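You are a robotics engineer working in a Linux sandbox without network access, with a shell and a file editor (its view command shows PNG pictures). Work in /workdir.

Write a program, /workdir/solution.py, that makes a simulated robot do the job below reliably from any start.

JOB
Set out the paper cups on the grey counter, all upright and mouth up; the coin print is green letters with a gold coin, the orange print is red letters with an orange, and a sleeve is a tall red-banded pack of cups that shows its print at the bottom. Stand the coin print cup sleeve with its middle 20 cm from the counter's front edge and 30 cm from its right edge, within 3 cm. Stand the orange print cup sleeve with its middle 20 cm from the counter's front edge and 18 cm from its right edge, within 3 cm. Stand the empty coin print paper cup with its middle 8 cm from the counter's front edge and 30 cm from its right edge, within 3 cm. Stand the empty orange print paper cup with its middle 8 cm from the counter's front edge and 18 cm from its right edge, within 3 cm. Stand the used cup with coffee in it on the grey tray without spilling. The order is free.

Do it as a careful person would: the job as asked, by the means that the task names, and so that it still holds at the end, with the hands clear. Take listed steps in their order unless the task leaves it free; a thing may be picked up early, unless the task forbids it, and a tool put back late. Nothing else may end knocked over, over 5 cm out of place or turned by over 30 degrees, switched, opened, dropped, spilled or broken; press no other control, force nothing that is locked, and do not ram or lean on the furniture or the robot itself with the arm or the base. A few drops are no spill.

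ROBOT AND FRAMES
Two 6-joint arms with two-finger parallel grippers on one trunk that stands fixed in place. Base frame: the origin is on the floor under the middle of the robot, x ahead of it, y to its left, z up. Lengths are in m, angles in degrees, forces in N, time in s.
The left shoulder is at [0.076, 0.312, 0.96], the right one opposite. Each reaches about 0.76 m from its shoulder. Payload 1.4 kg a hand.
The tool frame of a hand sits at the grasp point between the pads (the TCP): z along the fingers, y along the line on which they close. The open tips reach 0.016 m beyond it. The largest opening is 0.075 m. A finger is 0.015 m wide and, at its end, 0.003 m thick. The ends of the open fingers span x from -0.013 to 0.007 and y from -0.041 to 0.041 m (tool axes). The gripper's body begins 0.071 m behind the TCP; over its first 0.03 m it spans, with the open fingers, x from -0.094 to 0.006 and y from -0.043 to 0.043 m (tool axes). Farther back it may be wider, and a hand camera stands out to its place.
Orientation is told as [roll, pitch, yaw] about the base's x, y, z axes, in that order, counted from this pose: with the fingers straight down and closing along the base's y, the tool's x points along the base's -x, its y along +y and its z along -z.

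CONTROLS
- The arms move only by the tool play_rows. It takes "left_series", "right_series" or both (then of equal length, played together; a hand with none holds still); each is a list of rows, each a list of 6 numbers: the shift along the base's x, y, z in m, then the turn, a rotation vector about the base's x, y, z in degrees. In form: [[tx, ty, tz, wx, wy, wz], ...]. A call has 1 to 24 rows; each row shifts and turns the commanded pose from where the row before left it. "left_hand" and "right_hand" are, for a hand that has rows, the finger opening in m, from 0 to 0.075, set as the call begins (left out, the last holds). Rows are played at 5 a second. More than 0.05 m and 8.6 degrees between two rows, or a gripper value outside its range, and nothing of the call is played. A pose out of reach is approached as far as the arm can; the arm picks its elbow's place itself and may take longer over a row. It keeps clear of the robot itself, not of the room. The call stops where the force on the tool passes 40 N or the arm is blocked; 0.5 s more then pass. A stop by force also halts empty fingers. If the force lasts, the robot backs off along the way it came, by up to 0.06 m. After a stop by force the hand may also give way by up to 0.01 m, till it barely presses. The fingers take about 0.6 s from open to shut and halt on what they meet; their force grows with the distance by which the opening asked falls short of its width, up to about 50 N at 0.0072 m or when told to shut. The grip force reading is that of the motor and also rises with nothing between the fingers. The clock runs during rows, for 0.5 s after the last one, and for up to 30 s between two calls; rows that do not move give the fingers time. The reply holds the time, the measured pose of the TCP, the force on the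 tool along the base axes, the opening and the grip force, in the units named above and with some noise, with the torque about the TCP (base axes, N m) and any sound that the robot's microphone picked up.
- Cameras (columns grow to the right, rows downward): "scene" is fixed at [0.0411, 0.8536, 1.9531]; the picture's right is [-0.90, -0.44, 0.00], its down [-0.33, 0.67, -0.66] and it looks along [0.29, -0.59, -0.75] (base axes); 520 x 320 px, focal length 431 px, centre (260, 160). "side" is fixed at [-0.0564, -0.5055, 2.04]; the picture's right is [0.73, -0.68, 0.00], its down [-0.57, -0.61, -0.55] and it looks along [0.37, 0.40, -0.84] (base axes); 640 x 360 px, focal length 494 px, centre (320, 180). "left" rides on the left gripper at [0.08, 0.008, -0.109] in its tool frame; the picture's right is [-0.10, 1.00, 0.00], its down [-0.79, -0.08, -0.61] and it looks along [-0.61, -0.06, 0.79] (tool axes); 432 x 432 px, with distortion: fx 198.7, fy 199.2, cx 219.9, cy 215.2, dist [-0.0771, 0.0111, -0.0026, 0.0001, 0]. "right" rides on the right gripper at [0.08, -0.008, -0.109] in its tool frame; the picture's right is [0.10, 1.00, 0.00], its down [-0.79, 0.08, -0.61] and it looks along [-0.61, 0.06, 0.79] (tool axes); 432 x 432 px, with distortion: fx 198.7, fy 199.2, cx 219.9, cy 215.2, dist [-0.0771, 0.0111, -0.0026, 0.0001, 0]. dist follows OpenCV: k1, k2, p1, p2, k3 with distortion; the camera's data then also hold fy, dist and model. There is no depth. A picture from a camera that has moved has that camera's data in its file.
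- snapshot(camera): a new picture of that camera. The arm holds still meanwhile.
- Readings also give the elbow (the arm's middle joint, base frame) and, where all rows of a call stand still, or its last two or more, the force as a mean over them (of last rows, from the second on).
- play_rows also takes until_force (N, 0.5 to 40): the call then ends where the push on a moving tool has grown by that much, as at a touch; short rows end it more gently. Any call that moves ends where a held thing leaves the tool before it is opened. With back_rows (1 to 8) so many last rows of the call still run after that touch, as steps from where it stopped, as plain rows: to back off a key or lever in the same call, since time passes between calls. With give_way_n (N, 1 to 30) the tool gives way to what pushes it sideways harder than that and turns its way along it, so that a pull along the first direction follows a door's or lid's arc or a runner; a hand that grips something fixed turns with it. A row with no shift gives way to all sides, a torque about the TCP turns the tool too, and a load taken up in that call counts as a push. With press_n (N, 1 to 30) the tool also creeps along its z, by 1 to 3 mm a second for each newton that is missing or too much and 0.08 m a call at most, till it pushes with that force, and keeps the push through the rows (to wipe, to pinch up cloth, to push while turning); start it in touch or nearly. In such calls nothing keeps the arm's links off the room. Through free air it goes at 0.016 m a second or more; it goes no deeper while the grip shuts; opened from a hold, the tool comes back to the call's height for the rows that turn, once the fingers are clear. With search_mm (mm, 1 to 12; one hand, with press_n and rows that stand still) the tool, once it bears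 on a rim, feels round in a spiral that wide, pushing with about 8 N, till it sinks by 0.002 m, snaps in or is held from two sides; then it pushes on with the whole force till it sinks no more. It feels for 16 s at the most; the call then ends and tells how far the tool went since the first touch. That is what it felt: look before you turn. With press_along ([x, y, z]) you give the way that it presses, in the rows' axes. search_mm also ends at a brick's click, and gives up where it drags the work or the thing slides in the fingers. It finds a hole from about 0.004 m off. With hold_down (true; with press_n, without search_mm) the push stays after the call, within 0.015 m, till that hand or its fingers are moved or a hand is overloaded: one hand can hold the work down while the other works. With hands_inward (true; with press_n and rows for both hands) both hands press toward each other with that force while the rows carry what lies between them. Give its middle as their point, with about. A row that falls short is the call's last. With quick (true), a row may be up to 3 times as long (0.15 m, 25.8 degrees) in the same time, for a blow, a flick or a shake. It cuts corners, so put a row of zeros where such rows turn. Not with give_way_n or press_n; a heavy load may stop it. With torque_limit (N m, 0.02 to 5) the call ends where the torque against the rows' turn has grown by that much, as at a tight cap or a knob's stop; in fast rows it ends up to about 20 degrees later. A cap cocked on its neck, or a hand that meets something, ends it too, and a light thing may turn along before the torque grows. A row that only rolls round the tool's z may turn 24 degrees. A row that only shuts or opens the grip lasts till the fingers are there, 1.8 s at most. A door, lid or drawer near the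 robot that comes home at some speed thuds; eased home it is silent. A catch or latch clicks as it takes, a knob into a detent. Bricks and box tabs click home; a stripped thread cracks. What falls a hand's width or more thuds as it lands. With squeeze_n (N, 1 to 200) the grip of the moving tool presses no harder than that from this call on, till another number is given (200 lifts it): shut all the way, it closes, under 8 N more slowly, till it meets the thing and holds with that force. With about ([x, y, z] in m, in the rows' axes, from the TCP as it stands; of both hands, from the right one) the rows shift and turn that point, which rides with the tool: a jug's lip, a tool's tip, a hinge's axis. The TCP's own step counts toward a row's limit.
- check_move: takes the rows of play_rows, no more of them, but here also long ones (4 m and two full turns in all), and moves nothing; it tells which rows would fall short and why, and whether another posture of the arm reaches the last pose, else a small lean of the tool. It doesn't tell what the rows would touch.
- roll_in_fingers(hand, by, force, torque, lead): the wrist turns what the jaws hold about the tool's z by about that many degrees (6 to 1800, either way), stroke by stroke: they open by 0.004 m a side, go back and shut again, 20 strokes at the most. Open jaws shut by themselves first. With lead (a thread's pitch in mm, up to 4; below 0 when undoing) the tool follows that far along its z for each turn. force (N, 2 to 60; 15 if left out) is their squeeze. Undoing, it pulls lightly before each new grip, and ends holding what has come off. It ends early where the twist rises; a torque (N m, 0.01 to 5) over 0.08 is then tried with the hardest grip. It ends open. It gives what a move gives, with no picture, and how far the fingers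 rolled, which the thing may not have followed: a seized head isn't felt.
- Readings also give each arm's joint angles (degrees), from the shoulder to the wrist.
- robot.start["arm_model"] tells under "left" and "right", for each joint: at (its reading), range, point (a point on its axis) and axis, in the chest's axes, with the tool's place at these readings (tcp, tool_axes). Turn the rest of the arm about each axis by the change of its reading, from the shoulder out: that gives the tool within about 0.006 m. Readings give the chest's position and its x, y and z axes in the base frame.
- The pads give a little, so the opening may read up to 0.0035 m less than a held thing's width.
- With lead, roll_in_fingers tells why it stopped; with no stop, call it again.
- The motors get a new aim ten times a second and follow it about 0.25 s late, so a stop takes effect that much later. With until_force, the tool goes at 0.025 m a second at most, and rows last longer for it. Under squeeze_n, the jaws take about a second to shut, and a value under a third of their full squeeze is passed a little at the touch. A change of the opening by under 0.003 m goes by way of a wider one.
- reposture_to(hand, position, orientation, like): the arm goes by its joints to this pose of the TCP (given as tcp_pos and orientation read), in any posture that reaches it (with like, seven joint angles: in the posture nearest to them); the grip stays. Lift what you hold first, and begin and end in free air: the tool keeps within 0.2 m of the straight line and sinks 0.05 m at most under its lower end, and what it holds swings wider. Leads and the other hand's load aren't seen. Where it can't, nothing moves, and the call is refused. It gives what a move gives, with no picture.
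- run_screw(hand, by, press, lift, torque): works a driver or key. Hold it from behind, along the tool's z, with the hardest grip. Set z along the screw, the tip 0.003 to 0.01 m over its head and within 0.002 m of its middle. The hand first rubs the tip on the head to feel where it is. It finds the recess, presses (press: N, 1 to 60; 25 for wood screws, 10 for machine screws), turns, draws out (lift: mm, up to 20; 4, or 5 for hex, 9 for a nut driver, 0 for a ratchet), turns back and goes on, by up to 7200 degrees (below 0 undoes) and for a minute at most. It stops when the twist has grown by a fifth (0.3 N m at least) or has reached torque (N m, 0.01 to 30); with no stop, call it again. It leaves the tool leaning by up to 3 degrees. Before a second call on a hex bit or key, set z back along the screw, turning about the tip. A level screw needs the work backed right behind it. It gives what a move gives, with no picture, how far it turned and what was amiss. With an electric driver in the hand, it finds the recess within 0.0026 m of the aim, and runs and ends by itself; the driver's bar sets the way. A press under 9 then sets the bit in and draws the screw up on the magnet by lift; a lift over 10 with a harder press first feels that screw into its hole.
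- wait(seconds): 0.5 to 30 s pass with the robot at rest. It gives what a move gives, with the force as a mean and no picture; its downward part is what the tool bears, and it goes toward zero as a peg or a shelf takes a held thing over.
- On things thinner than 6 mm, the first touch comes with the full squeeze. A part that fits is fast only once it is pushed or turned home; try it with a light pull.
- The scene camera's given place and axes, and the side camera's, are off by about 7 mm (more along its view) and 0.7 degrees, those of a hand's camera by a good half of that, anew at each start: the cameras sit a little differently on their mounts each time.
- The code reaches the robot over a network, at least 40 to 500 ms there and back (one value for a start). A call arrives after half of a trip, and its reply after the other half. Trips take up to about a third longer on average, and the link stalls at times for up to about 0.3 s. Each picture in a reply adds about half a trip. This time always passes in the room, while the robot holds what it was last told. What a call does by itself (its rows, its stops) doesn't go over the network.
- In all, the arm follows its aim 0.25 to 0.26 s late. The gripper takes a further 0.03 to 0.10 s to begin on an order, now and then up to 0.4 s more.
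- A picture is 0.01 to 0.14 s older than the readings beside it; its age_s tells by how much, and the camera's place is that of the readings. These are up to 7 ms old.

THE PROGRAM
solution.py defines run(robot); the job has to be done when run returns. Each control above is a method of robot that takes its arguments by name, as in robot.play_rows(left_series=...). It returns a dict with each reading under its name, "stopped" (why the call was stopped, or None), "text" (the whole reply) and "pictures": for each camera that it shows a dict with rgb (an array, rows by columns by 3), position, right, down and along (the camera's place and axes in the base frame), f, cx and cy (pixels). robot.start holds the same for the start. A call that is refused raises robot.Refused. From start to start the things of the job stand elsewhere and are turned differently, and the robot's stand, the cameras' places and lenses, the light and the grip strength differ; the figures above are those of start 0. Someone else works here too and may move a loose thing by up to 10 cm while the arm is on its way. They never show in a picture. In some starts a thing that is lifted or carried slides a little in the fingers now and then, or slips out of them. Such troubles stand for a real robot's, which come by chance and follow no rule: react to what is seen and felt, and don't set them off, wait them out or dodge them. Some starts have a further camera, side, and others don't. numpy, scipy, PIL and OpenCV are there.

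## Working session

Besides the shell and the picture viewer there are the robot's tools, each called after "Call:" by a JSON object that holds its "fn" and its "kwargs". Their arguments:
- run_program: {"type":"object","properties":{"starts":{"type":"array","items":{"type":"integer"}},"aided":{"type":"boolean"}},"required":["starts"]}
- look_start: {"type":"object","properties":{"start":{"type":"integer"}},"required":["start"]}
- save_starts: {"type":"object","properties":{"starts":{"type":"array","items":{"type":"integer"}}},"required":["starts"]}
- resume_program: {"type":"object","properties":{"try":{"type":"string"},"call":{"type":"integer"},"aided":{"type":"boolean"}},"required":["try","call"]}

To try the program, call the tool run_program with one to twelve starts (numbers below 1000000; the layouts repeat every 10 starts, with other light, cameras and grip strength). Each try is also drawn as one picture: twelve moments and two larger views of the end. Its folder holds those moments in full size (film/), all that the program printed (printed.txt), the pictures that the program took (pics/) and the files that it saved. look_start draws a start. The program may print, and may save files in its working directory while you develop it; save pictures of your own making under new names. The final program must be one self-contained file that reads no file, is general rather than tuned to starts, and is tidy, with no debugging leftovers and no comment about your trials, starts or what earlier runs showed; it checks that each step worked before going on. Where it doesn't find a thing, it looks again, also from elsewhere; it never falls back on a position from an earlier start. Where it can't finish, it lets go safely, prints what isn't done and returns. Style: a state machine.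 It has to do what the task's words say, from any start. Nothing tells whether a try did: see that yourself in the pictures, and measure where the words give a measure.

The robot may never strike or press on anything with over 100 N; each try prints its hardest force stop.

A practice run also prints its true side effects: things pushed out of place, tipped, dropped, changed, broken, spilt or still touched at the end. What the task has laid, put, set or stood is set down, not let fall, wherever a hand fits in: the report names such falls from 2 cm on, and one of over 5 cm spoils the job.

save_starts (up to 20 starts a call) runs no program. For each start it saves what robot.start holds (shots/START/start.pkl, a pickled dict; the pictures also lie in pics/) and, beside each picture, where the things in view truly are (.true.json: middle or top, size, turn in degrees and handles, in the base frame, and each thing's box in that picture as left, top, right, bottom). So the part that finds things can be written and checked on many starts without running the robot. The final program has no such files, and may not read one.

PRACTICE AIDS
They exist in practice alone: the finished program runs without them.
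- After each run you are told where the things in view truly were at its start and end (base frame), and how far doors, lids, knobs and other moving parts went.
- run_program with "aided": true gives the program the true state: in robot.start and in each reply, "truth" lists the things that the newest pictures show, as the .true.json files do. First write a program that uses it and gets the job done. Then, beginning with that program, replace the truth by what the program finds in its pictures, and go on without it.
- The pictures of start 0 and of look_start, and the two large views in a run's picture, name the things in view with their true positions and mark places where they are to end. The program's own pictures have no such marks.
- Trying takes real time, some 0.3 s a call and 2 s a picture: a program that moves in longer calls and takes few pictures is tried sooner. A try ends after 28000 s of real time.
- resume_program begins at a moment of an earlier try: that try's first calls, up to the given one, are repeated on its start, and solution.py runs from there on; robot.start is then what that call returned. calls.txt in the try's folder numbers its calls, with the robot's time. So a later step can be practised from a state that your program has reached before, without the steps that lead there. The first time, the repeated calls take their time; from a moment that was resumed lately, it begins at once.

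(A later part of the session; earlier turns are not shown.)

Call:
{"fn": "run_program", "kwargs": {"starts": [90,92,93,94,95], "aided": true}}

```text
start 90: the program ran to its end; ended at 506 s after 439 calls; force stops 0; side effects: none; picture: runs/038_start90/film.png
truly, at the start (base frame, m): orange print paper cup middle [0.53, 0.036, 0.939], turned -141.0 degrees; tray top [0.544, 0.326, 0.904], turned 177.0 degrees; orange print paper cup middle [0.63, -0.131, 0.939], turned 176.0 degrees; service counter top [0.48, 0.44, 0.9], turned -90.0 degrees; coin print paper cup middle [0.394, 0.054, 0.939], turned 0.0 degrees; coin print cup sleeve middle [0.658, -0.005, 1.002], turned -82.0 degrees; orange print cup sleeve middle [0.597, -0.25, 1.005], turned -107.0 degrees; sorting tray middle [0.544, 0.326, 0.911], turned 177.0 degrees; microfibre cloth middle [0.51, 0.669, 0.903], its own corners [[0.345, 0.839, 0.903], [0.343, 0.515, 0.904], [0.666, 0.507, 0.903], [0.668, 0.829, 0.905]], 100% lying open; right stock cupboard door middle [0.394, -0.084, 0.51], turned to 0.0 degrees (shut 0.0, open 108.0); ink pad middle [0.76, -0.254, 0.908], turned -90.0 degrees
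truly, at the end (base frame, m): orange print paper cup middle [0.544, 0.277, 0.943], turned -113.0 degrees; tray top [0.544, 0.326, 0.904], turned 177.0 degrees; orange print paper cup middle [0.432, -0.149, 0.939], turned 172.0 degrees; service counter top [0.48, 0.44, 0.9], turned -90.0 degrees; coin print paper cup middle [0.431, -0.029, 0.939], turned -22.0 degrees; coin print cup sleeve middle [0.555, -0.031, 1.002], turned -79.0 degrees; orange print cup sleeve middle [0.552, -0.15, 1.005], turned -86.0 degrees; sorting tray middle [0.544, 0.326, 0.911], turned 177.0 degrees
truly, parts that move: right stock cupboard door turns from 0 (shut) to 108 (open) degrees: 0 at the start, 0 to 0 on the way, 0 at the end; light switch rocker turns from -7 (shut) to 7 (open) degrees: 7 at the start, 7 to 7 on the way, 7 at the end
All five things stand in their places.

start 92: the program ran to its end; ended at 588 s after 492 calls; force stops 0; side effects: none; picture: runs/038_start92/film.png
truly, at the start (base frame, m): orange print paper cup middle [0.569, -0.037, 0.939], turned -158.0 degrees; tray top [0.631, 0.211, 0.904], turned -6.0 degrees; orange print paper cup middle [0.673, -0.208, 0.939], turned 176.0 degrees; service counter top [0.48, 0.34, 0.9], turned -90.0 degrees; coin print paper cup middle [0.465, -0.02, 0.939], turned -90.0 degrees; coin print cup sleeve middle [0.697, -0.074, 1.002], turned 39.0 degrees; orange print cup sleeve middle [0.647, -0.319, 1.005], turned -105.0 degrees; sorting tray middle [0.631, 0.211, 0.911], turned -6.0 degrees; microfibre cloth middle [0.51, 0.569, 0.903], its own corners [[0.345, 0.739, 0.903], [0.343, 0.415, 0.904], [0.666, 0.407, 0.903], [0.668, 0.729, 0.905]], 100% lying open; left stock cupboard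 door middle [0.394, 0.264, 0.51], turned to 0.0 degrees (shut 0.0, open 108.0); right stock cupboard door middle [0.394, -0.184, 0.51], turned to 0.0 degrees (shut 0.0, open 108.0)
truly, at the end (base frame, m): orange print paper cup middle [0.576, 0.166, 0.943], turned 177.0 degrees; tray top [0.631, 0.211, 0.904], turned -6.0 degrees; orange print paper cup middle [0.432, -0.25, 0.939], turned -117.0 degrees; service counter top [0.48, 0.34, 0.9], turned -90.0 degrees; coin print paper cup middle [0.428, -0.131, 0.939], turned -87.0 degrees; coin print cup sleeve middle [0.546, -0.129, 1.002], turned 0.0 degrees; orange print cup sleeve middle [0.547, -0.248, 1.005], turned -91.0 degrees; microfibre cloth middle [0.51, 0.569, 0.903], its own corners [[0.345, 0.739, 0.903], [0.343, 0.415, 0.904], [0.666, 0.407, 0.903], [0.668, 0.729, 0.905]], 100% lying open
truly, parts that move: left stock cupboard door turns from 0 (shut) to 108 (open) degrees: 0 at the start, 0 to 0 on the way, 0 at the end; right stock cupboard door turns from 0 (shut) to 108 (open) degrees: 0 at the start, 0 to 0 on the way, 0 at the end; light switch rocker turns from -7 (shut) to 7 (open) degrees: 7 at the start, 7 to 7 on the way, 7 at the end
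All five things stand in their places.

start 93: the program ran to its end; ended at 364 s after 338 calls; force stops 0; side effects: none; picture: runs/038_start93/film.png
truly, at the start (base frame, m): orange print paper cup middle [0.561, 0.013, 0.939], turned -156.0 degrees; tray top [0.677, 0.27, 0.904], turned -176.0 degrees; orange print paper cup middle [0.673, -0.105, 0.939], turned 96.0 degrees; service counter top [0.48, 0.39, 0.9], turned -90.0 degrees; coin print paper cup middle [0.448, 0.008, 0.939], turned 82.0 degrees; coin print cup sleeve middle [0.699, -0.01, 1.002], turned -90.0 degrees; orange print cup sleeve middle [0.647, -0.248, 1.005], turned -105.0 degrees; sorting tray middle [0.677, 0.27, 0.911], turned -176.0 degrees; microfibre cloth middle [0.51, 0.619, 0.903], its own corners [[0.345, 0.789, 0.903], [0.343, 0.465, 0.904], [0.666, 0.457, 0.903], [0.668, 0.779, 0.905]], 100% lying open; left stock cupboard door middle [0.394, 0.314, 0.51], turned to 0.0 degrees (shut 0.0, open 108.0); right stock cupboard door middle [0.394, -0.134, 0.51], turned to 0.0 degrees (shut 0.0, open 108.0)
truly, at the end (base frame, m): orange print paper cup middle [0.587, 0.222, 0.943], turned -141.0 degrees; tray top [0.677, 0.27, 0.904], turned -176.0 degrees; orange print paper cup middle [0.427, -0.198, 0.939], turned 119.0 degrees; service counter top [0.48, 0.39, 0.9], turned -90.0 degrees; coin print paper cup middle [0.431, -0.082, 0.939], turned 83.0 degrees; coin print cup sleeve middle [0.551, -0.077, 1.002], turned -50.0 degrees; orange print cup sleeve middle [0.545, -0.199, 1.005], turned -95.0 degrees
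truly, parts that move: left stock cupboard door turns from 0 (shut) to 108 (open) degrees: 0 at the start, 0 to 0 on the way, 0 at the end; right stock cupboard door turns from 0 (shut) to 108 (open) degrees: 0 at the start, 0 to 0 on the way, 0 at the end; light switch rocker turns from -7 (shut) to 7 (open) degrees: 7 at the start, 7 to 7 on the way, 7 at the end
All five things stand in their places.

start 94: the program ran to its end; ended at 483 s after 403 calls; force stops 0; side effects: none; picture: runs/038_start94/film.png
truly, at the start (base frame, m): 
truly, at the end (base frame, m): orange print paper cup middle [0.51, 0.186, 0.943], turned -109.0 degrees; tray top [0.559, 0.225, 0.904], turned 1.0 degrees; orange print paper cup middle [0.381, -0.249, 0.939], turned -139.0 degrees; service counter top [0.43, 0.34, 0.9], turned -90.0 degrees; coin print paper cup middle [0.375, -0.125, 0.939], turned 109.0 degrees; coin print cup sleeve middle [0.499, -0.129, 1.002], turned -61.0 degrees; orange print cup sleeve middle [0.5, -0.254, 1.005], turned -128.0 degrees; sorting tray middle [0.559, 0.225, 0.911], turned 1.0 degrees; microfibre cloth middle [0.46, 0.569, 0.903], its own corners [[0.295, 0.739, 0.903], [0.293, 0.415, 0.904], [0.616, 0.407, 0.903], [0.618, 0.729, 0.905]], 100% lying open
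truly, parts that move: right stock cupboard door turns from 0 (shut) to 108 (open) degrees: 0 at the start, 0 to 0 on the way, 0 at the end; light switch rocker turns from -7 (shut) to 7 (open) degrees: 7 at the start, 7 to 7 on the way, 7 at the end
All five things stand in their places.

start 95: the program ran to its end; ended at 434 s after 350 calls; force stops 0; side effects: none; picture: runs/038_start95/film.png
truly, at the start (base frame, m): orange print paper cup middle [0.596, -0.02, 0.939], turned -90.0 degrees; tray top [0.656, 0.21, 0.904], turned 0.0 degrees; orange print paper cup middle [0.669, -0.197, 0.939], turned 119.0 degrees; service counter top [0.43, 0.34, 0.9], turned -90.0 degrees; coin print paper cup middle [0.486, -0.024, 0.939], turned -165.0 degrees; coin print cup sleeve middle [0.709, -0.06, 1.002], turned 17.0 degrees; orange print cup sleeve middle [0.65, -0.303, 1.005], turned 1.0 degrees; microfibre cloth middle [0.46, 0.569, 0.903], its own corners [[0.295, 0.739, 0.903], [0.293, 0.415, 0.904], [0.616, 0.407, 0.903], [0.618, 0.729, 0.905]], 100% lying open
truly, at the end (base frame, m): orange print paper cup middle [0.564, 0.171, 0.943], turned -90.0 degrees; tray top [0.656, 0.21, 0.904], turned 0.0 degrees; orange print paper cup middle [0.377, -0.25, 0.939], turned 149.0 degrees; service counter top [0.43, 0.34, 0.9], turned -90.0 degrees; coin print paper cup middle [0.377, -0.128, 0.939], turned -168.0 degrees; coin print cup sleeve middle [0.501, -0.13, 1.002], turned -44.0 degrees; orange print cup sleeve middle [0.5, -0.248, 1.005], turned 14.0 degrees; microfibre cloth middle [0.46, 0.569, 0.903], its own corners [[0.295, 0.739, 0.903], [0.293, 0.415, 0.904], [0.616, 0.407, 0.903], [0.618, 0.729, 0.905]],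 100% lying open
truly, parts that move: right stock cupboard door turns from 0 (shut) to 108 (open) degrees: 0 at the start, 0 to 0 on the way, 0 at the end; light switch rocker turns from -7 (shut) to 7 (open) degrees: 7 at the start, 7 to 7 on the way, 7 at the end
All five things stand in their places.
```

```bash
cd /workdir; for d in runs/038_start*; do echo $d; grep -h "FAULT\|SHIFT\|SURVEY t\|RECOVER\|!!" $d/log.txt | cut -c1-160; done; python3 dev/moved.py runs/037_* runs/038_*
```

```text
runs/038_start90
== -> SURVEY t=10.2 call 4 real 12
   FAULT nudge coin sleeve [ 0.663 -0.008] -> [ 0.585 -0.006] target
   FAULT armed, blind looks 2
   SHIFT inf
   SHIFT 0.0745268408024921
   FAULT nudge orange sleeve [ 0.551 -0.157] -> [ 0.532 -0.218] other
   FAULT armed, blind looks 0
   SHIFT 0.0620322496770832
== -> RECOVER t=392.1 call 332 real 690
runs/038_start92
== -> SURVEY t=10.8 call 4 real 12
== -> RECOVER t=113.6 call 92 real 206
== -> RECOVER t=166.3 call 137 real 299
   FAULT nudge used cup [ 0.569 -0.035] -> [0.576 0.008] target
   FAULT armed, blind looks 1
   SHIFT 0.03650342449688811
   FAULT nudge used cup [0.575 0.005] -> [ 0.586 -0.051] target
   FAULT armed, blind looks 2
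   SHIFT 0.058549124673217746
== -> RECOVER t=340.3 call 274 real 596
runs/038_start93
== -> SURVEY t=10.3 call 4 real 12
   FAULT nudge coin cup [0.452 0.008] -> [ 0.414 -0.037] target
   FAULT armed, blind looks 0
   SHIFT 0.04970160963188204
   FAULT nudge coin cup [ 0.415 -0.035] -> [0.41  0.028] target
   FAULT armed, blind looks 0
   SHIFT 0.06672705598181307
runs/038_start94
== -> SURVEY t=9.2 call 4 real 9
   FAULT nudge coin cup [ 0.382 -0.129] -> [ 0.44  -0.174] other
   FAULT armed, blind looks 2
   SHIFT 0.06731456008918138
   FAULT nudge used cup [ 0.619 -0.023] -> [ 0.58  -0.051] other
   FAULT armed, blind looks 2
   SHIFT 0.0517349011789912
runs/038_start95
== -> SURVEY t=9.4 call 4 real 11
   FAULT nudge used cup [ 0.599 -0.02 ] -> [ 0.518 -0.03 ] target
   FAULT armed, blind looks 2
   SHIFT inf
   SHIFT 0.07438077708655642
   FAULT nudge coin sleeve [ 0.717 -0.067] -> [ 0.645 -0.04 ] target
   FAULT armed, blind looks 1
   SHIFT 0.06289077833832239
runs/037_start86
    336
    call 290 orange print paper cup [0.559 0.336 0.977]->[0.511 0.473 0.943]
runs/037_start87
    357
    call 119 orange print paper cup [ 0.606 -0.019  0.968]->[0.522 0.174 0.943]
    call 161 orange print paper cup [0.522 0.174 0.943]->[0.594 0.188 0.943]
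runs/037_start88
    305
    call 141 orange print paper cup [0.532 0.138 0.979]->[0.528 0.207 0.943]
runs/037_start89
    375
    call 102 orange print paper cup [0.58  0.09  0.976]->[0.526 0.213 0.943]
runs/037_start90
    294
    call 165 orange print paper cup [0.538 0.172 0.979]->[0.546 0.277 0.943]
    call 209 coin print cup sleeve [ 0.585 -0.005  1.002]->[ 0.677 -0.108  0.936]
runs/037_start91
    359
    call 122 orange print paper cup [ 0.434 -0.137  0.939]->[ 0.368 -0.144  0.94 ]
    call 357 orange print paper cup [0.531 0.089 0.978]->[0.591 0.209 0.943]
runs/038_start90
    439
    call 172 orange print paper cup [0.536 0.172 0.98 ]->[0.544 0.277 0.943]
    call 219 coin print cup sleeve [ 0.591 -0.022  1.004]->[ 5.810e-01 -1.000e-03  1.002e+00]
runs/038_start92
    492
    call 339 orange print paper cup [0.578 0.069 0.977]->[0.576 0.166 0.943]
    call 460 coin print cup sleeve [ 0.697 -0.074  1.002]->[ 0.705 -0.079  1.003]
runs/038_start93
    338
    call 198 orange print paper cup [0.564 0.073 0.974]->[0.587 0.222 0.943]
runs/038_start94
    403
    call 301 orange print paper cup [0.513 0.027 0.975]->[0.51  0.186 0.943]
runs/038_start95
    350
    call 158 orange print paper cup [0.545 0.041 0.975]->[0.564 0.171 0.943]
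    call 256 coin print cup sleeve [ 0.648 -0.028  1.004]->[ 0.641 -0.036  1.002]
```

```bash
cd /workdir; cat dev/p1_kin.py dev/p2_view.py
```

```text
# ---------------------------------------------------------------- arm geometry

UPPER_ARM, FOREARM, FOREARM_BEND, WRIST_LINK = 0.264, 0.2522, np.radians(13.76), 0.074
SHOULDER_OFFSET, WRIST_MOTOR = 0.02, 0.055
WRIST_TO_TCP = np.array([0.044, 0.0, 0.1663])
JOINT_LIMITS = np.radians([[-140, 140], [-85, 115], [26, 172], [-85, 85], [-85, 85], [-115, 115]])
LEVEL_TOOL = np.array([[0.0, 0.0, 1.0], [0.0, 1.0, 0.0], [-1.0, 0.0, 0.0]])
DOWN_TOOL = np.diag([-1.0, 1.0, -1.0])
FINGER_BALLS = np.array([   # x, y, z and radius in the tool frame, with the fingers open
    [0.001, 0.039, 0.011, 0.006], [0.001, 0.041, -0.012, 0.007], [0.0, 0.046, -0.035, 0.008], [-0.002, 0.05, -0.057, 0.011],
    [-0.022, 0.041, -0.008, 0.006], [-0.048, 0.045, -0.035, 0.008], [-0.083, 0.05, -0.057, 0.012], [-0.044, 0.05, -0.057, 0.012],
    [-0.076, 0.026, -0.088, 0.02], [-0.012, 0.026, -0.088, 0.02]])
HAND_BALLS = np.vstack([FINGER_BALLS, FINGER_BALLS * (1, -1, 1, 1),
                        [[-0.044, 0, -0.115, 0.04], [0.03, 0, -0.12, 0.014], [0.056, 0, -0.12, 0.012], [0.082, 0, -0.122, 0.02]]])
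LINK_SHARES = np.linspace(0, 1, 6)[:, None]


def about(axis, angle):
    """Rotation matrices about base axis 0, 1 or 2, for any array of angles."""
    i, j = (axis + 1) % 3, (axis + 2) % 3
    m = np.zeros(np.shape(angle) + (3, 3))
    m[..., axis, axis] = 1
    m[..., i, i] = m[..., j, j] = np.cos(angle)
    m[..., j, i] = np.sin(angle)
    m[..., i, j] = -m[..., j, i]
    return m


def pointing(heading, dip):
    """Tool axes with the fingers aimed at this heading, this far below level, closing sideways."""
    return about(2, heading) @ about(1, dip) @ LEVEL_TOOL


def arm_points(shoulder, q):
    """Shoulder, elbow, forearm's end and wrist centre of an arm at joint angles q."""
    upper = q[..., 1]
    fore = upper + q[..., 2] - FOREARM_BEND
    link = upper + q[..., 2] + q[..., 3]
    angles = np.stack([np.full_like(upper, np.pi / 2), upper, fore, link], -1)
    lengths = np.array([SHOULDER_OFFSET, UPPER_ARM, FOREARM, WRIST_LINK])
    out, up = np.cumsum(lengths * np.sin(angles), -1), np.cumsum(lengths * np.cos(angles), -1)
    return shoulder + np.stack([out * np.cos(q[..., :1]), out * np.sin(q[..., :1]), up], -1)


def forward(shoulder, q):
    """TCP and tool axes at joint angles q."""
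    dip = q[..., 1] + q[..., 2] + q[..., 3] - np.pi / 2
    axes = about(2, q[..., 0]) @ about(1, dip) @ about(2, q[..., 4]) @ LEVEL_TOOL @ about(2, q[..., 5])
    return arm_points(shoulder, q)[..., 3, :] + axes @ WRIST_TO_TCP, axes


def inverse(shoulder, tcp, axes):
    """Joint angles for a tool pose; a pose too far away gives a stretched arm."""
    wrist = tcp - axes @ WRIST_TO_TCP - shoulder
    swing = np.arctan2(wrist[..., 1], wrist[..., 0])
    local = about(2, -swing) @ axes
    dip = np.arctan2(-local[..., 2, 2], local[..., 0, 2])
    across = np.sin(dip)[..., None] * local[..., 0, :] + np.cos(dip)[..., None] * local[..., 2, :]
    out = np.hypot(wrist[..., 0], wrist[..., 1]) - SHOULDER_OFFSET - WRIST_LINK * np.cos(dip)
    up = wrist[..., 2] + WRIST_LINK * np.sin(dip)
    bend = np.arccos(np.clip((out ** 2 + up ** 2 - UPPER_ARM ** 2 - FOREARM ** 2) / (2 * UPPER_ARM * FOREARM), -1, 1))
    lean = np.arctan2(out, up) - np.arctan2(FOREARM * np.sin(bend), UPPER_ARM + FOREARM * np.cos(bend))
    elbow = bend + FOREARM_BEND
    return np.stack([swing, lean, elbow, dip - lean - elbow + np.pi / 2, np.arcsin(np.clip(local[..., 1, 2], -1, 1)),
                     np.arctan2(across[..., 1], -across[..., 0])], -1)


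def joint_room(q):
    """Angle left to the nearest joint limit; below zero where the pose is out of reach."""
    return np.minimum(q - JOINT_LIMITS[:, 0], JOINT_LIMITS[:, 1] - q).min(-1)


def robot_balls(shoulder, q):
    """Centres and radii of balls that stand for an arm and its hand; the upper arm's come first."""
    points, (tcp, axes) = arm_points(shoulder, q), forward(shoulder, q)
    origin, elbow, end, wrist = (points[..., k, None, :] for k in range(4))
    swung, fore = about(2, q[..., 0]), q[..., 1] + q[..., 2]
    fore_top, wrist_top = (-(swung @ about(1, angle))[..., None, :, 0] for angle in (fore, fore + q[..., 3]))
    corner = elbow + FOREARM * np.sin(FOREARM_BEND) * fore_top
    hand = tcp[..., None, :] + np.einsum("...ij,nj->...ni", axes, HAND_BALLS[:, :3])
    arm = [origin + LINK_SHARES * (elbow - origin), corner + LINK_SHARES * (end - corner), wrist, wrist + WRIST_MOTOR * wrist_top]
    return np.concatenate([*arm, hand], -2), np.concatenate([[0.045] * 14, HAND_BALLS[:, 3]])


def read_pose(reply, side):
    axes = Rotation.from_euler("xyz", reply[side + "_orientation"], degrees=True).as_matrix() @ DOWN_TOOL
    return np.array(reply[side + "_tcp_pos"], float), axes


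# ---------------------------------------------------------------- things and their outlines

FOOT_RADIUS, TAPER, RIM_RADIUS, RIM_BEAD = 0.0256, 0.112, 0.0365, 0.0015
CUP_HEIGHT, SLEEVE_HEIGHT = 0.079, 0.206
BAND_RADIUS, BAND_SPAN = 0.0372, (0.585, 0.835)   # the span is in shares of the sleeve's height
ANY_EDGE, DARK_INSIDE, BRIGHT_INSIDE, RED_INSIDE = range(4)
FINGER_EDGES = (   # start, end, number of points and outward direction, in the tool frame
    ((0.006, 0.0378, 0.016), (-0.003, 0.0380, 0.016), 4, (0, -1, 0)),
    ((-0.008, 0.0377, 0.013), (-0.034, 0.0389, -0.0155), 12, (0, -1, 0)),
    ((0.007, 0.0397, 0.013), (0.007, 0.0432, -0.007), 12, (0, 1, 0)),
)
FINGER_CORNERS = np.array([   # in the tool frame, with y counted from the finger's inner face
    [0.007, 0, 0.016], [-0.005, 0, 0.016], [0.007, 0.003, 0.016], [0.007, 0.022, -0.05], [0.007, 0.023, -0.07],
    [0.007, 0.005, -0.085], [-0.094, 0.004, -0.057]])
BODY_CORNERS = [np.array(list(itertools.product(*spans))) for spans in (
    ((-0.06, 0.007), (-0.045, 0.045), (-0.085, -0.066)), ((-0.06, -0.01), (-0.027, 0.027), (-0.125, -0.085)))]


def wall_radius(height):
    return FOOT_RADIUS + TAPER * height


def level_direction(angle):
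    return np.stack([np.cos(angle), np.sin(angle), np.zeros_like(angle)], -1)


def stretch(start, end, count, outward, sort=ANY_EDGE):
    """A straight piece of outline: points, tangents, outward directions and the sort of edge."""
    return (np.linspace(start, end, count), np.tile(unit(np.subtract(end, start)), (count, 1)),
            np.tile(outward, (count, 1)), np.full(count, sort))


def join(pieces):
    return [np.concatenate(part) for part in zip(*pieces)]


def outline(eye, foot, height):
    """What an eye sees of the outline of an upright cup or sleeve, and of a sleeve's band."""
    to_eye = eye - foot
    distance, facing = max(np.hypot(*to_eye[:2]), 0.045), np.arctan2(to_eye[1], to_eye[0])
    pieces = []

    def flanks(low, high, radius, taper, count, sort=ANY_EDGE):
        half = np.arccos(np.clip((radius + taper * to_eye[2]) / distance, -1, 1))
        for out in level_direction(facing + np.array([-half, half])):
            ends = [foot + z * UP + (radius + taper * z) * out for z in (low, high)]
            pieces.append(stretch(*ends, count, out, sort))
        return half

    def arc(z, radius, angles, outward, sort=ANY_EDGE):
        out = level_direction(facing + angles)
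        pieces.append((foot + z * UP + radius * out, np.cross(UP, out), np.tile(outward, (len(out), 1)),
                       np.full(len(out), sort)))

    half = flanks(0.006, 0.068, FOOT_RADIUS, TAPER, 14)
    arc(0, FOOT_RADIUS, np.linspace(-0.85, 0.85, 14) * half, -UP)
    half = np.arccos(RIM_RADIUS / distance)
    if height > 2 * CUP_HEIGHT:
        low, high = np.multiply(BAND_SPAN, height)
        flanks(CUP_HEIGHT + 0.006, low - 0.004, RIM_RADIUS - 0.0003, 0, 7)
        flanks(low + 0.003, high - 0.003, BAND_RADIUS, 0, 10, RED_INSIDE)
        flanks(high + 0.004, height - 0.004, RIM_RADIUS - 0.0003, 0, 5)
        arc(low, BAND_RADIUS, np.linspace(-0.8, 0.8, 8) * half, -UP, RED_INSIDE)
        arc(high, BAND_RADIUS, np.linspace(-0.8, 0.8, 8) * half, UP, RED_INSIDE)
    span = np.linspace(-1, 1, 20)
    out = level_direction(facing + (np.pi + span * 1.1 * (np.pi - half) if to_eye[2] > height else span * half))
    bead = foot + (height - RIM_BEAD) * UP + (RIM_RADIUS - RIM_BEAD) * out
    outward = unit(np.cross(np.cross(UP, out), bead - eye))
    outward *= np.sign((outward * (bead - foot - (height - 0.01) * UP)).sum(-1, keepdims=True))
    pieces.append((bead + RIM_BEAD * outward, np.cross(UP, out), outward, np.full(len(out), ANY_EDGE)))
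    return join(pieces)


def finger_outline():
    """Edges of the open fingers near their tips, in the tool frame."""
    pieces = []
    for sign in (-1, 1):
        mirror = np.array([1, sign, 1])
        for start, end, count, outward in FINGER_EDGES:
            pieces.append(stretch(start * mirror, end * mirror, count, outward * mirror, DARK_INSIDE))
    return join(pieces)


def crosses(eye, points, foot, height, radius):
    """Whether the line of sight to each point runs through an upright cylinder: (anywhere, before the point)."""
    ray, to_axis = points - eye, foot[:2] - eye[:2]
    length = (ray[..., :2] ** 2).sum(-1) + 1e-9
    nearest = ray[..., :2] @ to_axis / length
    inside = radius ** 2 - to_axis @ to_axis + nearest ** 2 * length
    half = np.sqrt(np.maximum(inside, 0) / length)
    enter, leave = (eye[2] - foot[2] + (nearest + s * half) * ray[..., 2] for s in (-1, 1))
    hit = (inside > 0) & (nearest > 0) & (np.minimum(enter, leave) < height + 0.002) & (np.maximum(enter, leave) > 0)
    return hit, hit & (nearest < 1)


# ---------------------------------------------------------------- pictures

def read(image, uv):
    """Values of an image at pixel places of any shape."""
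    flat = np.ascontiguousarray(uv, np.float32).reshape(-1, 2)
    padded = np.resize(flat, (-(-len(flat) // 512), 512, 2))
    values = cv2.remap(image, padded, None, cv2.INTER_LINEAR, borderMode=cv2.BORDER_REPLICATE)
    return values.reshape((-1,) + image.shape[2:])[:len(flat)].reshape(uv.shape[:-1] + image.shape[2:])


class View:
    """One picture with its lens, its pose and the colour maps that the searches read."""

    def __init__(self, name, picture):
        self.name = name
        self.rgb = cv2.GaussianBlur(np.asarray(picture["rgb"], np.float32), (0, 0), 0.7)
        self.size = np.array(self.rgb.shape[1::-1])
        self.focal = np.array([picture["f"], picture.get("fy", picture["f"])], float)
        self.centre = np.array([picture["cx"], picture["cy"]], float)
        self.dist = np.array(picture.get("dist", np.zeros(5)), float)
        axes = np.array([picture["right"], picture["down"], picture["along"]], float).T
        self.given = np.array(picture["position"], float), Rotation.from_matrix(axes).as_matrix()
        self.eye, self.axes = self.given
        self.pivot = self.eye           # the point about which errors of the pose turn
        self.stray = np.zeros(6)        # shift and turn that belong to this picture alone
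        self.joints = self.tool = None  # for a hand's camera: joint readings and true tool pose
        self.support = {}               # per outline: the share in sight and the trust in its edges
        self.blocked = np.zeros(self.rgb.shape[:2], np.float32)
        light = self.rgb.mean(2)
        channels = np.dstack([light, 0.7 * (self.rgb[..., 2] - self.rgb[..., 0]), 0.4 * (self.rgb[..., 0] - self.rgb[..., 1])])
        level = 8 * (cv2.GaussianBlur(light, (0, 0), 4)[..., None] + 8)
        self.slope = [cv2.Sobel(channels, -1, 1, 0) / level, cv2.Sobel(channels, -1, 0, 1) / level]

    def project(self, points):
        local = (points - self.eye) @ self.axes
        depth = np.maximum(local[..., 2], 0.01)
        x, y = np.clip(local[..., 0] / depth, -5, 5), np.clip(local[..., 1] / depth, -5, 5)
        k1, k2, p1, p2, k3 = self.dist
        r = x * x + y * y
        gain = 1 + r * (k1 + r * (k2 + r * k3))
        uv = np.stack([x * gain + 2 * p1 * x * y + p2 * (r + 2 * x * x),
                       y * gain + p1 * (r + 2 * y * y) + 2 * p2 * x * y], -1)
        return np.where(local[..., 2:] > 0.01, uv * self.focal + self.centre, -1000.0)

    def shows(self, uv):
        """Whether these places lie in the picture and are not covered by the robot."""
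        return np.all((uv >= 3) & (uv <= self.size - 4), -1) & (read(self.blocked, uv) < 0.5)

    def block(self, centres, radii):
        """Marks what these balls cover."""
        local = (centres - self.eye) @ self.axes
        for uv, (x, y, z), radius in zip(self.project(centres), local, radii):
            if z > 0.03 and np.hypot(x, y) < 2 * z:
                cv2.circle(self.blocked, tuple(uv.round().astype(int).tolist()), int(self.focal[0] * (radius + 0.025) / z), 1.0, -1)

    def block_own_hand(self, opening):
        """Marks what the hand that carries this camera covers."""
        tcp, axes = self.tool
        finger = FINGER_CORNERS + (0, opening / 2, 0)
        for corners in (finger, finger * (1, -1, 1), *BODY_CORNERS):
            hull = cv2.convexHull(self.project(tcp + corners @ axes.T).round().astype(np.int32))
            cv2.fillConvexPoly(self.blocked, hull, 1.0)
            cv2.polylines(self.blocked, [hull], True, 1.0, 6)

    def read_colours(self, counter):
        """Maps of what each pixel looks like, judged against the counter's colour."""
        colour = (self.rgb + 3) / (counter + 3)
        red, green, blue = np.moveaxis(np.log(colour), -1, 0)
        self.light = colour.mean(2).astype(np.float32)
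        cool = cv2.GaussianBlur(blue - red, (0, 0), 0.8)
        lit = ramp(colour.max(2), 0.3, 0.45).astype(np.float32)
        paper = ramp(cool, 0.02, 0.04) * ramp(cool, 0.35, 0.25)
        ink = ramp(np.maximum(red, green) - np.minimum(green, blue), 0.055, 0.1)
        cup = cv2.morphologyEx((np.maximum(paper, ink) * lit).astype(np.float32), cv2.MORPH_CLOSE, np.ones((3, 3)))
        self.cup = (2 * cup - 1) * lit
        self.band = (2 * ramp(red - green, 0.4, 0.7) - 1).astype(np.float32)
        self.grey = (ramp(np.abs(cool - 0.01), 0.08, 0.05) * lit).astype(np.float32)
        self.inks = np.dstack([ramp(green - red, 0.08, 0.2) * ramp(green - blue, 0.0, 0.1) * lit,
                               ramp(red - green, 0.12, 0.3) * lit]).astype(np.float32)

    def normals(self, points, tangents, outward):
        """Pixel places of outline points and the outward normals of the outline there."""
        uv = self.project(points)
        normal = unit(self.project(points + 1e-4 * tangents) - uv)[..., ::-1] * (1, -1)
        side = ((self.project(points + 1e-4 * outward) - uv) * normal).sum(-1, keepdims=True)
        return uv, np.where(side < 0, -normal, normal)

    def edge_strength(self, uv, normal, sort):
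        """Contrast across the normals at these places, and the part of it that a clean edge would have."""
        du, dv = (read(slope, uv) for slope in self.slope)
        across = du * normal[..., :1] + dv * normal[..., 1:]
        along = np.linalg.norm(du * normal[..., 1:] - dv * normal[..., :1], axis=-1)
        strength = np.choose(sort, [np.linalg.norm(across, axis=-1), across[..., 0], -across[..., 0], -across[..., 2]])
        clean = np.maximum(strength - along, 0) ** 2
        return strength, clean / (clean + 0.012 ** 2)

    def find_edges(self, uv, normal, sort, spread):
        """Offset along each normal to the edge within about `spread` pixels, and the trust in it."""
        reach = np.ceil(2.5 * spread) + 1
        steps = np.arange(-reach, reach + 0.1, 0.5)
        strength, clean = self.edge_strength(uv[:, None] + steps[:, None] * normal[:, None], normal[:, None], sort[:, None])
        before, here, after = strength[:, :-2], strength[:, 1:-1], strength[:, 2:]
        peak = (here > before) & (here >= after)
        offset = steps[1:-1] + peak * 0.25 * (before - after) / np.minimum(before - 2 * here + after, -1e-9)
        weight = peak * clean[:, 1:-1] * np.exp(-0.5 * (offset / spread) ** 2)
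        total = weight.sum(1)
        return (weight * offset).sum(1) / (total + 1e-9), total / (total + 0.15)

    def pull(self, points, normal):
        """Pixels by which each point's image moves along its normal per metre along x, y and z."""
        moved = self.project(points[:, None] + 1e-4 * np.eye(3)) - self.project(points)[:, None]
        return (moved * normal[:, None]).sum(-1) / 1e-4


def calibrate_mount(view, tool):
    """Shift of a hand's camera, in the tool frame, that puts the open fingers where the picture shows them."""
    tcp, axes = tool
    points, tangents, outward, sort = finger_outline()
    points, tangents, outward = tcp + points @ axes.T, tangents @ axes.T, outward @ axes.T
    _, normal = view.normals(points, tangents, outward)
    steps = np.arange(-0.012, 0.0121, 0.001)
    shifts = np.array(list(itertools.product(steps, steps, steps[::3]))) @ view.axes.T
    uv = view.project(points - shifts[:, None])
    light = np.log(view.rgb.mean(2) + 8)
    contrast = np.tanh(3 * (read(light, uv + 2 * normal) - read(light, uv - 2 * normal))).mean(1)
    shift = shifts[np.argmax(contrast - 3 * np.linalg.norm(shifts, axis=1))]
    for spread in (2, 2, 1.5, 1, 1):
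        offset, trust = view.find_edges(view.project(points - shift), normal, sort, spread)
        slope = -view.pull(points - shift, normal)
        weighed = slope.T * trust
        shift = shift + np.linalg.solve(weighed @ slope + np.eye(3) / 0.004 ** 2, weighed @ offset - shift / 0.004 ** 2)
    return axes.T @ shift
```

```bash
cd /workdir; grep -n "==\|MOVE\|held:\|target err\|width\|FAULT" runs/038_start92/log.txt | cut -c1-130 | sed -n '1,125p'
```

```text
1:== -> SURVEY t=10.8 call 4 real 12
6:== -> PLAN t=26.2 call 17 real 52
17:== -> REACH t=26.2 call 20 real 64
24:   MOVE coin cup right dip 45 head [15. 15.] to [ 0.43  -0.129] n 7 cost 2.6
27:      target err [ 1.7 -1. ] z -0.5 tilt 0 miss [-132.7 -138.1  155.6]
30:      target err [ 2.2 -0.2] z -0.5 tilt 0 miss [-74.2  -7.   90.1]
33:      target err [ 2.6 -0. ] z -0.5 tilt 0 miss [-66.9  -2.7  62. ]
36:== -> APPROACH t=46.5 call 30 real 84
39:      target err [1.9 0.9] z -0.5 tilt 0 miss [-60.1   0.5  10.1]
43:      target err [1.8 1. ] z -0.5 tilt 0 miss [-38.1  -0.5   0.2]
47:== -> ALIGN t=54.9 call 38 real 98
48:   width 0.0749 0.1
53:      target err [6.  1.4] z -0.5 tilt 0 miss [-6.1  0.5  0.1]
59:      target err [5.9 1.6] z -0.5 tilt 0 miss [ 1.  -0.5  0.1]
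60:== -> GRASP t=56.8 call 43 real 104
61:== -> LIFT t=61.7 call 45 real 110
62:   width 0.0624 2.2
66:      target err [6.3 1.5] z 17.5 tilt 0 miss 
67:   held: moved by [-5.5 -1.5  0. ] foot z 17.3 clear 0.88
68:== -> CARRY t=63.2 call 48 real 115
72:      target err [ 0.6 -1.3] z 16.5 tilt 0 miss 
73:   held: moved by [0. 0. 0.] foot z 17.2 clear 0.92
74:== -> CARRY t=65.7 call 51 real 121
78:      target err [ 5.1 -3.1] z 17.5 tilt 7 miss 
79:   held: moved by [ 0.9  3.3 -3. ] foot z 14.7 clear 0.83
80:== -> SET_DOWN t=68.2 call 54 real 128
83:== -> RELEASE t=71.9 call 56 real 133
84:   width 0.0583 3.2
85:== -> WITHDRAW t=74.1 call 57 real 136
86:   width 0.0752 0.0
92:      target err [3.4 0.9] z -0.5 tilt 0 miss [-52.8  -1.1  13.3]
93:== -> RETREAT t=79.5 call 62 real 146
94:   width 0.0752 0.1
95:== -> PLAN t=83.2 call 63 real 150
100:== -> REACH t=83.2 call 66 real 155
107:   MOVE used cup left dip 45 head [-30.   -7.5] to [0.536 0.175] n 14 cost 11.3
110:      target err [ 3.3 -0.9] z -0.5 tilt 0 miss [-221.1  119.7  181.9]
117:      target err [ 3.2 -1.2] z -0.5 tilt 0 miss [-72.8  -1.1  84.7]
120:      target err [ 3.  -1.1] z -0.5 tilt 0 miss [-66.2  -0.4  56.4]
123:== -> APPROACH t=95.7 call 76 real 172
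128:      target err [ 4.1 -1.1] z -0.5 tilt 0 miss [-63.3   1.5  12.9]
134:      target err [ 8.1 -3.4] z -0.5 tilt 0 miss [-46.    0.8  -0.8]
138:== -> ALIGN t=104.8 call 84 real 186
139:   width 0.0751 0.1
144:      target err [ 5.6 -2.1] z -0.5 tilt 0 miss [ 4.4 -1.  -0.3]
145:== -> GRASP t=104.8 call 86 real 188
146:== -> LIFT t=109.7 call 88 real 195
147:   width 0.0625 2.2
155:      target err [5.4 0. ] z 27.5 tilt 1 miss 
156:   held: moved by [-2.8  0.2 -7.5] foot z 27.3 clear 0.88
157:== -> RECOVER t=113.6 call 92 real 206
164:      target err [ 3.4 -1.6] z 27.5 tilt 1 miss 
165:   held: moved by [ 0.2 -0.1  0.5] foot z 27.4 clear 0.89
166:== -> SET_DOWN t=116.0 call 95 real 212
169:== -> RELEASE t=119.6 call 97 real 218
170:   width 0.0581 3.7
171:== -> WITHDRAW t=121.9 call 98 real 221
172:   width 0.0751 0.0
180:      target err [ 3.6 -1.6] z -0.5 tilt 0 miss [-52.3   4.4  21.7]
181:== -> RETREAT t=127.2 call 103 real 232
182:   width 0.0751 0.0
183:== -> PLAN t=132.3 call 104 real 238
188:== -> REACH t=132.3 call 107 real 243
195:   MOVE used cup left dip 45 head [-45.  -67.5] to [0.536 0.175] n 14 cost 16.8
198:      target err [ 3.7 -1.2] z -0.5 tilt 0 miss [-248.2   62.4  189.4]
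203:      target err [ 3.5 -1.1] z -0.5 tilt 0 miss [-73.8   2.   90.6]
210:      target err [ 3.3 -1.1] z -0.5 tilt 0 miss [-68.7   4.2  61.4]
213:== -> APPROACH t=145.1 call 117 real 261
218:      target err [ 4.6 -1.8] z -0.5 tilt 0 miss [-64.5  -0.2  12.8]
224:      target err [ 6.4 -3.1] z -0.5 tilt 0 miss [-40.6   0.2   0.5]
228:== -> ALIGN t=154.1 call 125 real 274
229:   width 0.0751 0.1
234:      target err [ 3.9 -0.7] z -0.5 tilt 0 miss [ 5.4 -0.4  0.7]
240:      target err [3.9 0.4] z -0.5 tilt 0 miss [-0.4 -1.8 -2.5]
241:== -> GRASP t=156.6 call 130 real 281
242:== -> LIFT t=161.8 call 132 real 288
243:   width 0.0628 1.9
251:      target err [3.2 1.1] z 28.5 tilt 1 miss 
252:   held: moved by [ 1.8 -1.8 -7.5] foot z 27.4 clear 0.85
253:== -> RECOVER t=166.3 call 137 real 299
256:      target err [ 6.2 -2.3] z 29.5 tilt 1 miss 
257:   held: moved by [-1.4 -0.4  1.2] foot z 28.2 clear 0.84
258:== -> SET_DOWN t=168.9 call 140 real 304
261:== -> RELEASE t=172.9 call 142 real 310
262:   width 0.0607 3.1
263:== -> WITHDRAW t=175.2 call 143 real 313
264:   width 0.0749 0.0
272:      target err [ 7.4 -4.5] z -0.5 tilt 0 miss [-64.4   2.5  24.2]
273:== -> RETREAT t=180.1 call 148 real 321
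274:   width 0.0749 0.0
275:== -> PLAN t=185.3 call 149 real 327
280:== -> REACH t=185.3 call 152 real 332
287:   MOVE used cup left dip 45 head [-15.   -7.5] to [0.536 0.175] n 14 cost 13.6
288:   FAULT nudge used cup [ 0.569 -0.035] -> [0.576 0.008] target
292:      target err [ 4.  -2.2] z -0.5 tilt 0 miss [ -69.3 -190.6  164. ]
295:      target err [ 4.  -1.9] z -0.5 tilt 0 miss [-68.8   0.1  91. ]
298:      target err [ 3.9 -1.9] z -0.5 tilt 0 miss [-66.    3.3  62. ]
301:== -> APPROACH t=199.0 call 162 real 353
304:      target err [ 4.9 -1.7] z -0.5 tilt 0 miss [-63.2  -0.5  12. ]
308:      target err [ 4.5 -1.4] z -0.5 tilt 0 miss [-39.4  -1.4  -0.7]
312:== -> ALIGN t=207.4 call 170 real 368
313:   width 0.0752 0.0
316:      target err [ 2.5 -1.5] z -0.5 tilt 0 miss [-0.6 -0.4 -0.6]
317:== -> GRASP t=207.4 call 172 real 371
318:== -> LIFT t=212.7 call 174 real 379
319:   width 0.062 2.8
325:      target err [ 2.3 -0.7] z 16.5 tilt 0 miss 
326:   held: moved by [ 1.2 -0.3  0.8] foot z 19.0 clear 0.95
327:== -> CARRY t=215.4 call 178 real 386
331:      target err [1.6 1.7] z 11.5 tilt 1 miss 
332:   held: moved by [ 1.2 -0.   0. ] foot z 12.6 clear 0.87
333:== -> SET_DOWN t=218.3 call 181 real 394
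337:== -> RELEASE t=223.6 call 184 real 402
338:   width 0.062 3.5
339:== -> WITHDRAW t=225.8 call 185 real 405
340:   width 0.075 0.0
346:      target err [3.7 0.8] z -0.5 tilt 0 miss [-53.8 -17.8  10. ]
347:== -> RETREAT t=231.0 call 190 real 414
348:   width 0.075 0.1
349:== -> PLAN t=236.3 call 191 real 420
350:   FAULT armed, blind looks 1
356:      target err [ 2. -1.] z -0.5 tilt 0 miss [-67.  -41.2  91.6]
357:== -> RETREAT t=241.2 call 195 real 427
358:   width 0.0749 0.1
359:== -> PLAN t=246.5 call 196 real 432
```

```bash
cd /workdir; awk '/call 44[0-9] real/{f=1} f' runs/038_start92/log.txt | cut -c1-170 | head -70
```

```text
== -> REACH t=530.1 call 441 real 959
     orange sleeve  [ 0.55  -0.249] [0.198 0.18 ] [0.   0.59] 0.00 err [ 3.  -1.3] z -0.0 tilt 0
     coin sleeve    [ 0.701 -0.075] [0.348 0.355] [0.154 0.031] 0.00 err [ 4.  -0.7] z 0.5 tilt 0
     coin cup       [ 0.431 -0.131] [0.079 0.298] [0.464 0.146] 0.00 err [ 3.4 -0.1] z -0.5 tilt 0
     used cup       [0.58  0.167] [0.227 0.597] [0.    0.621] 0.37 err [3.8 1.3] z 3.5 tilt 0
     orange cup     [ 0.435 -0.251] [0.083 0.178] [0.    0.379] 0.00 err [ 3.  -1.2] z -0.5 tilt 0
     tray [ 0.63   0.21  -0.105] counter [ 0.352 -0.429 -0.001] [array([ 0.3,  1.3, -2.3,  0.5,  0.6,  0.4]), array([-0.7,  0.6, -1. ,  0.2,  2.4,  1.2])]
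   MOVE coin sleeve left dip 8 head [-30. -60.] to [ 0.553 -0.13 ] n 9 cost 22.4
   look #228 left stray [ 1.2 -1.9 -3.5] [ 0.1 -0.2 -0. ] cs:0.97/0.74
   look #229 scene stray [0.  0.1 0.1] [ 0. -0.  0.] os:0.80/0.72 cs:0.24/0.61 uc:1.00/0.86 oc:0.84/0.78 counter:0.62/0.87
      target err [ 3.7 -0.5] z 0.5 tilt 0 miss [-260.1  116.6  164.5]
   look #230 left stray [ 0.5 -0.5 -4.1] [-0.1  0.   0.1] os:0.25/0.75 cs:0.70/0.72 counter:0.12/0.73
   look #231 scene stray [ 0.   0.1 -0. ] [ 0. -0.  0.] os:0.80/0.74 cs:0.20/0.78 uc:1.00/0.86 oc:0.87/0.78 counter:0.64/0.87
      target err [ 3.7 -0.5] z 0.5 tilt 0 miss [-73.1   0.   84.7]
   look #232 left stray [ 0.5 -0.6 -3.1] [ 0.  -0.2  0.1] os:0.31/0.79 cs:0.78/0.66 counter:0.14/0.71
   look #233 scene stray [-0.   0.1  0.1] [0. 0. 0.] os:0.87/0.74 cs:0.30/0.75 cc:0.19/0.87 uc:1.00/0.86 oc:0.87/0.78 counter:0.65/0.87
      target err [ 3.7 -0.5] z 0.5 tilt 0 miss [-66.6  -1.   58.1]
      leg off [-0.3 -1.   0.1] w 0.0746
   line l off [ 0.2 -1.   0.1] [0.1 0.  0.1] lead [-0.  -0.2  0.1 -0.3  0.1  0.1] w 0.0746 0.1 F [-2.9, 0.8, 2.7]
== -> APPROACH t=542.3 call 451 real 977
   look #234 left stray [-0.2  0.5 -2. ] [ 0.2 -0.3  0. ] os:0.42/0.78 cs:0.98/0.67 counter:0.15/0.72
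   look #235 scene stray [0.  0.1 0.1] [-0. -0.  0.] os:1.00/0.75 cs:0.34/0.62 cc:0.34/0.82 uc:1.00/0.86 oc:0.87/0.79 counter:0.66/0.87
      target err [3.3 0.9] z 0.5 tilt 0 miss [-59.9  -1.4  13.1]
   line l off [-0.1  0.7  1.3] [ 0.  -0.4 -0.2] lead [-0.1 -0.1 -0.   0.   0.2 -0.1] w 0.0746 0.0 F [-7.7, 3.6, -0.7]
   look #236 left stray [-0.7  0.2 -1.9] [ 0.2 -0.5 -0. ] os:0.38/0.78 cs:1.00/0.70 counter:0.14/0.71
   look #237 scene stray [0.  0.1 0.1] [-0. -0.  0.] os:1.00/0.75 cs:0.30/0.65 cc:0.40/0.82 uc:1.00/0.86 oc:0.87/0.79 counter:0.68/0.87
      target err [3.  2.9] z 0.5 tilt 0 miss [-39.1  -1.4   1.3]
   line l off [-0.5  0.2  0.9] [-0.2 -0.3  0.1] lead [-0.1  0.  -0.4  0.5  0.2 -0.1] w 0.0746 0.0 F [-8.2, 4.0, -2.2]
   line l off [-0.7  0.1  0.6] [0.  0.2 0.1] lead [-0.1  0.1 -0.4  0.2  0.1 -0. ] w 0.0746 0.3 F [-6.9, 4.5, -0.6]
   line l off [1.  0.4 1.3] [-0.1  0.1  0.1] lead [-0.1 -0.2  0.4 -0.3  0.1  0. ] w 0.0747 0.6 F [-8.2, 5.6, -1.3]
== -> ALIGN t=551.1 call 459 real 992
   width 0.0747 0.6
   look #238 left stray [ 1.   0.5 -2.1] [-0.   0.1  0.3] os:0.16/0.79 cs:0.58/0.61 counter:0.10/0.65
   look #239 scene stray [ 0.   0.1 -0. ] [0. 0. 0.] os:1.00/0.75 cs:0.22/0.80 cc:0.56/0.81 uc:1.00/0.86 oc:0.87/0.79 counter:0.74/0.87
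      target err [2.8 4.1] z 1.5 tilt 3 miss [-6.3  0.9  1.1]
== -> GRASP t=551.1 call 461 real 994
== -> LIFT t=555.8 call 463 real 1001
   width 0.0718 18.1
   line l off [0.7 0.8 2.6] [-0.2 -0.6 -0. ] lead [-0.1 -0.3 -0.3 -0.4  0.1  0.1] w 0.0718 17.6 F [13.4, -8.3, -0.1]
   look #240 left stray [ 2.2 -0.1 -0. ] [0.  0.1 0.2] os:0.11/0.87
   look #241 scene stray [-0.  0.  0.] [-0.  0. -0.] os:1.00/0.76 cc:0.52/0.83 uc:1.00/0.86 oc:0.87/0.79 counter:0.72/0.87
      target err [5.1 5.3] z 19.5 tilt 1 miss 
   held: moved by [-3.9  0.8  0.5] foot z 23.4 clear 0.74
== -> CARRY t=558.8 call 467 real 1009
      leg off [-0.9 -0.6 -7.6] w 0.0718
   look #242 left stray [ 0.9  0.4 -4. ] [0.2 0.5 0.1] os:0.73/0.78 counter:0.12/0.87
   look #243 scene stray [-0.   0.1 -0. ] [0. 0. 0.] os:0.83/0.74 cc:0.24/0.86 uc:1.00/0.85 oc:0.87/0.79 counter:0.65/0.87
      target err [2.5 1.5] z 6.5 tilt 3 miss 
   held: moved by [ 2.3 -4.1 -0.2] foot z 5.6 clear 0.62
== -> LIFT t=562.4 call 470 real 1017
   width 0.0718 17.9
   line l off [-0.5 -0.2 -2.4] [0.3 0.5 0.1] lead [ 0.  -0.6 -0.2 -1.3 -0.1  0. ] w 0.0718 17.6 F [6.7, -3.8, -1.6]
   look #244 left stray [ 0.5  0.2 -3.6] [0.3 0.4 0.1] os:0.74/0.76 counter:0.12/0.87
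   look #245 scene stray [-0.   0.1 -0. ] [0. 0. 0.] os:0.76/0.74 cc:0.21/0.87 uc:1.00/0.85 oc:0.87/0.79 counter:0.65/0.87
      target err [ 2.6 -0.8] z 6.5 tilt 3 miss 
   held: moved by [-2.7  0.9  0.7] foot z 16.4 clear 0.67
== -> CARRY t=564.5 call 473 real 1022
      leg off [-0.9  0.9  0.1] w 0.0718
      weak/shifted coin cup q 0.84 sight 0.50 [ 0.  -1.5]
      weak/shifted coin cup q 0.84 sight 0.50 [ 0.  -1.5]
   look #246 left stray [-0.1  1.1 -3.6] [ 0.2  0.4 -0.1] os:0.31/0.78 cc:0.29/0.77 oc:0.37/0.83
   look #247 scene stray [-0.1  0.   0. ] [ 0.  0. -0.] os:0.48/0.71 cc:0.21/0.87 uc:1.00/0.85 oc:0.87/0.79 counter:0.62/0.87
      target err [ 4.5 -3.9] z 19.5 tilt 1 miss 
   held: moved by [0.2 0.7 5. ] foot z 23.2 clear 0.73
== -> SET_DOWN t=567.5 call 476 real 1029
   line l off [ 0.1 -0.8 -0.8] [ 0.1  0.2 -0. ] lead [ 0.  -0.4 -0.5 -1.2 -0.   0.2] w 0.0718 18.3 F [-0.4, 0.4, 0.2]
   line l off [1.  0.2 4.3] [-0.3 -0.3 -0. ] lead [ 0.  -0.3 -0.2 -1.3 -0.   0.2] w 0.0718 18.0 F [0.3, 0.6, 1.8]
   line l off [1.  0.6 4. ] [-0.6 -0.8 -0. ] lead [ 0.  -0.3 -0.3 -0.7  0.   0.2] w 0.0718 17.4 F [0.5, 0.3, 2.9]
   line l off [1.2 0.1 3.8] [-0.6 -0.9 -0. ] lead [ 0.1 -0.3 -0.4  0.1  0.   0.2] w 0.0718 17.1 F [-0.1, 1.1, 1.9]
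   look #248 left stray [-0.4  0.9 -1.8] [ 0.1  0.4 -0.2] os:0.30/0.75 cc:0.35/0.78 oc:0.39/0.84
```

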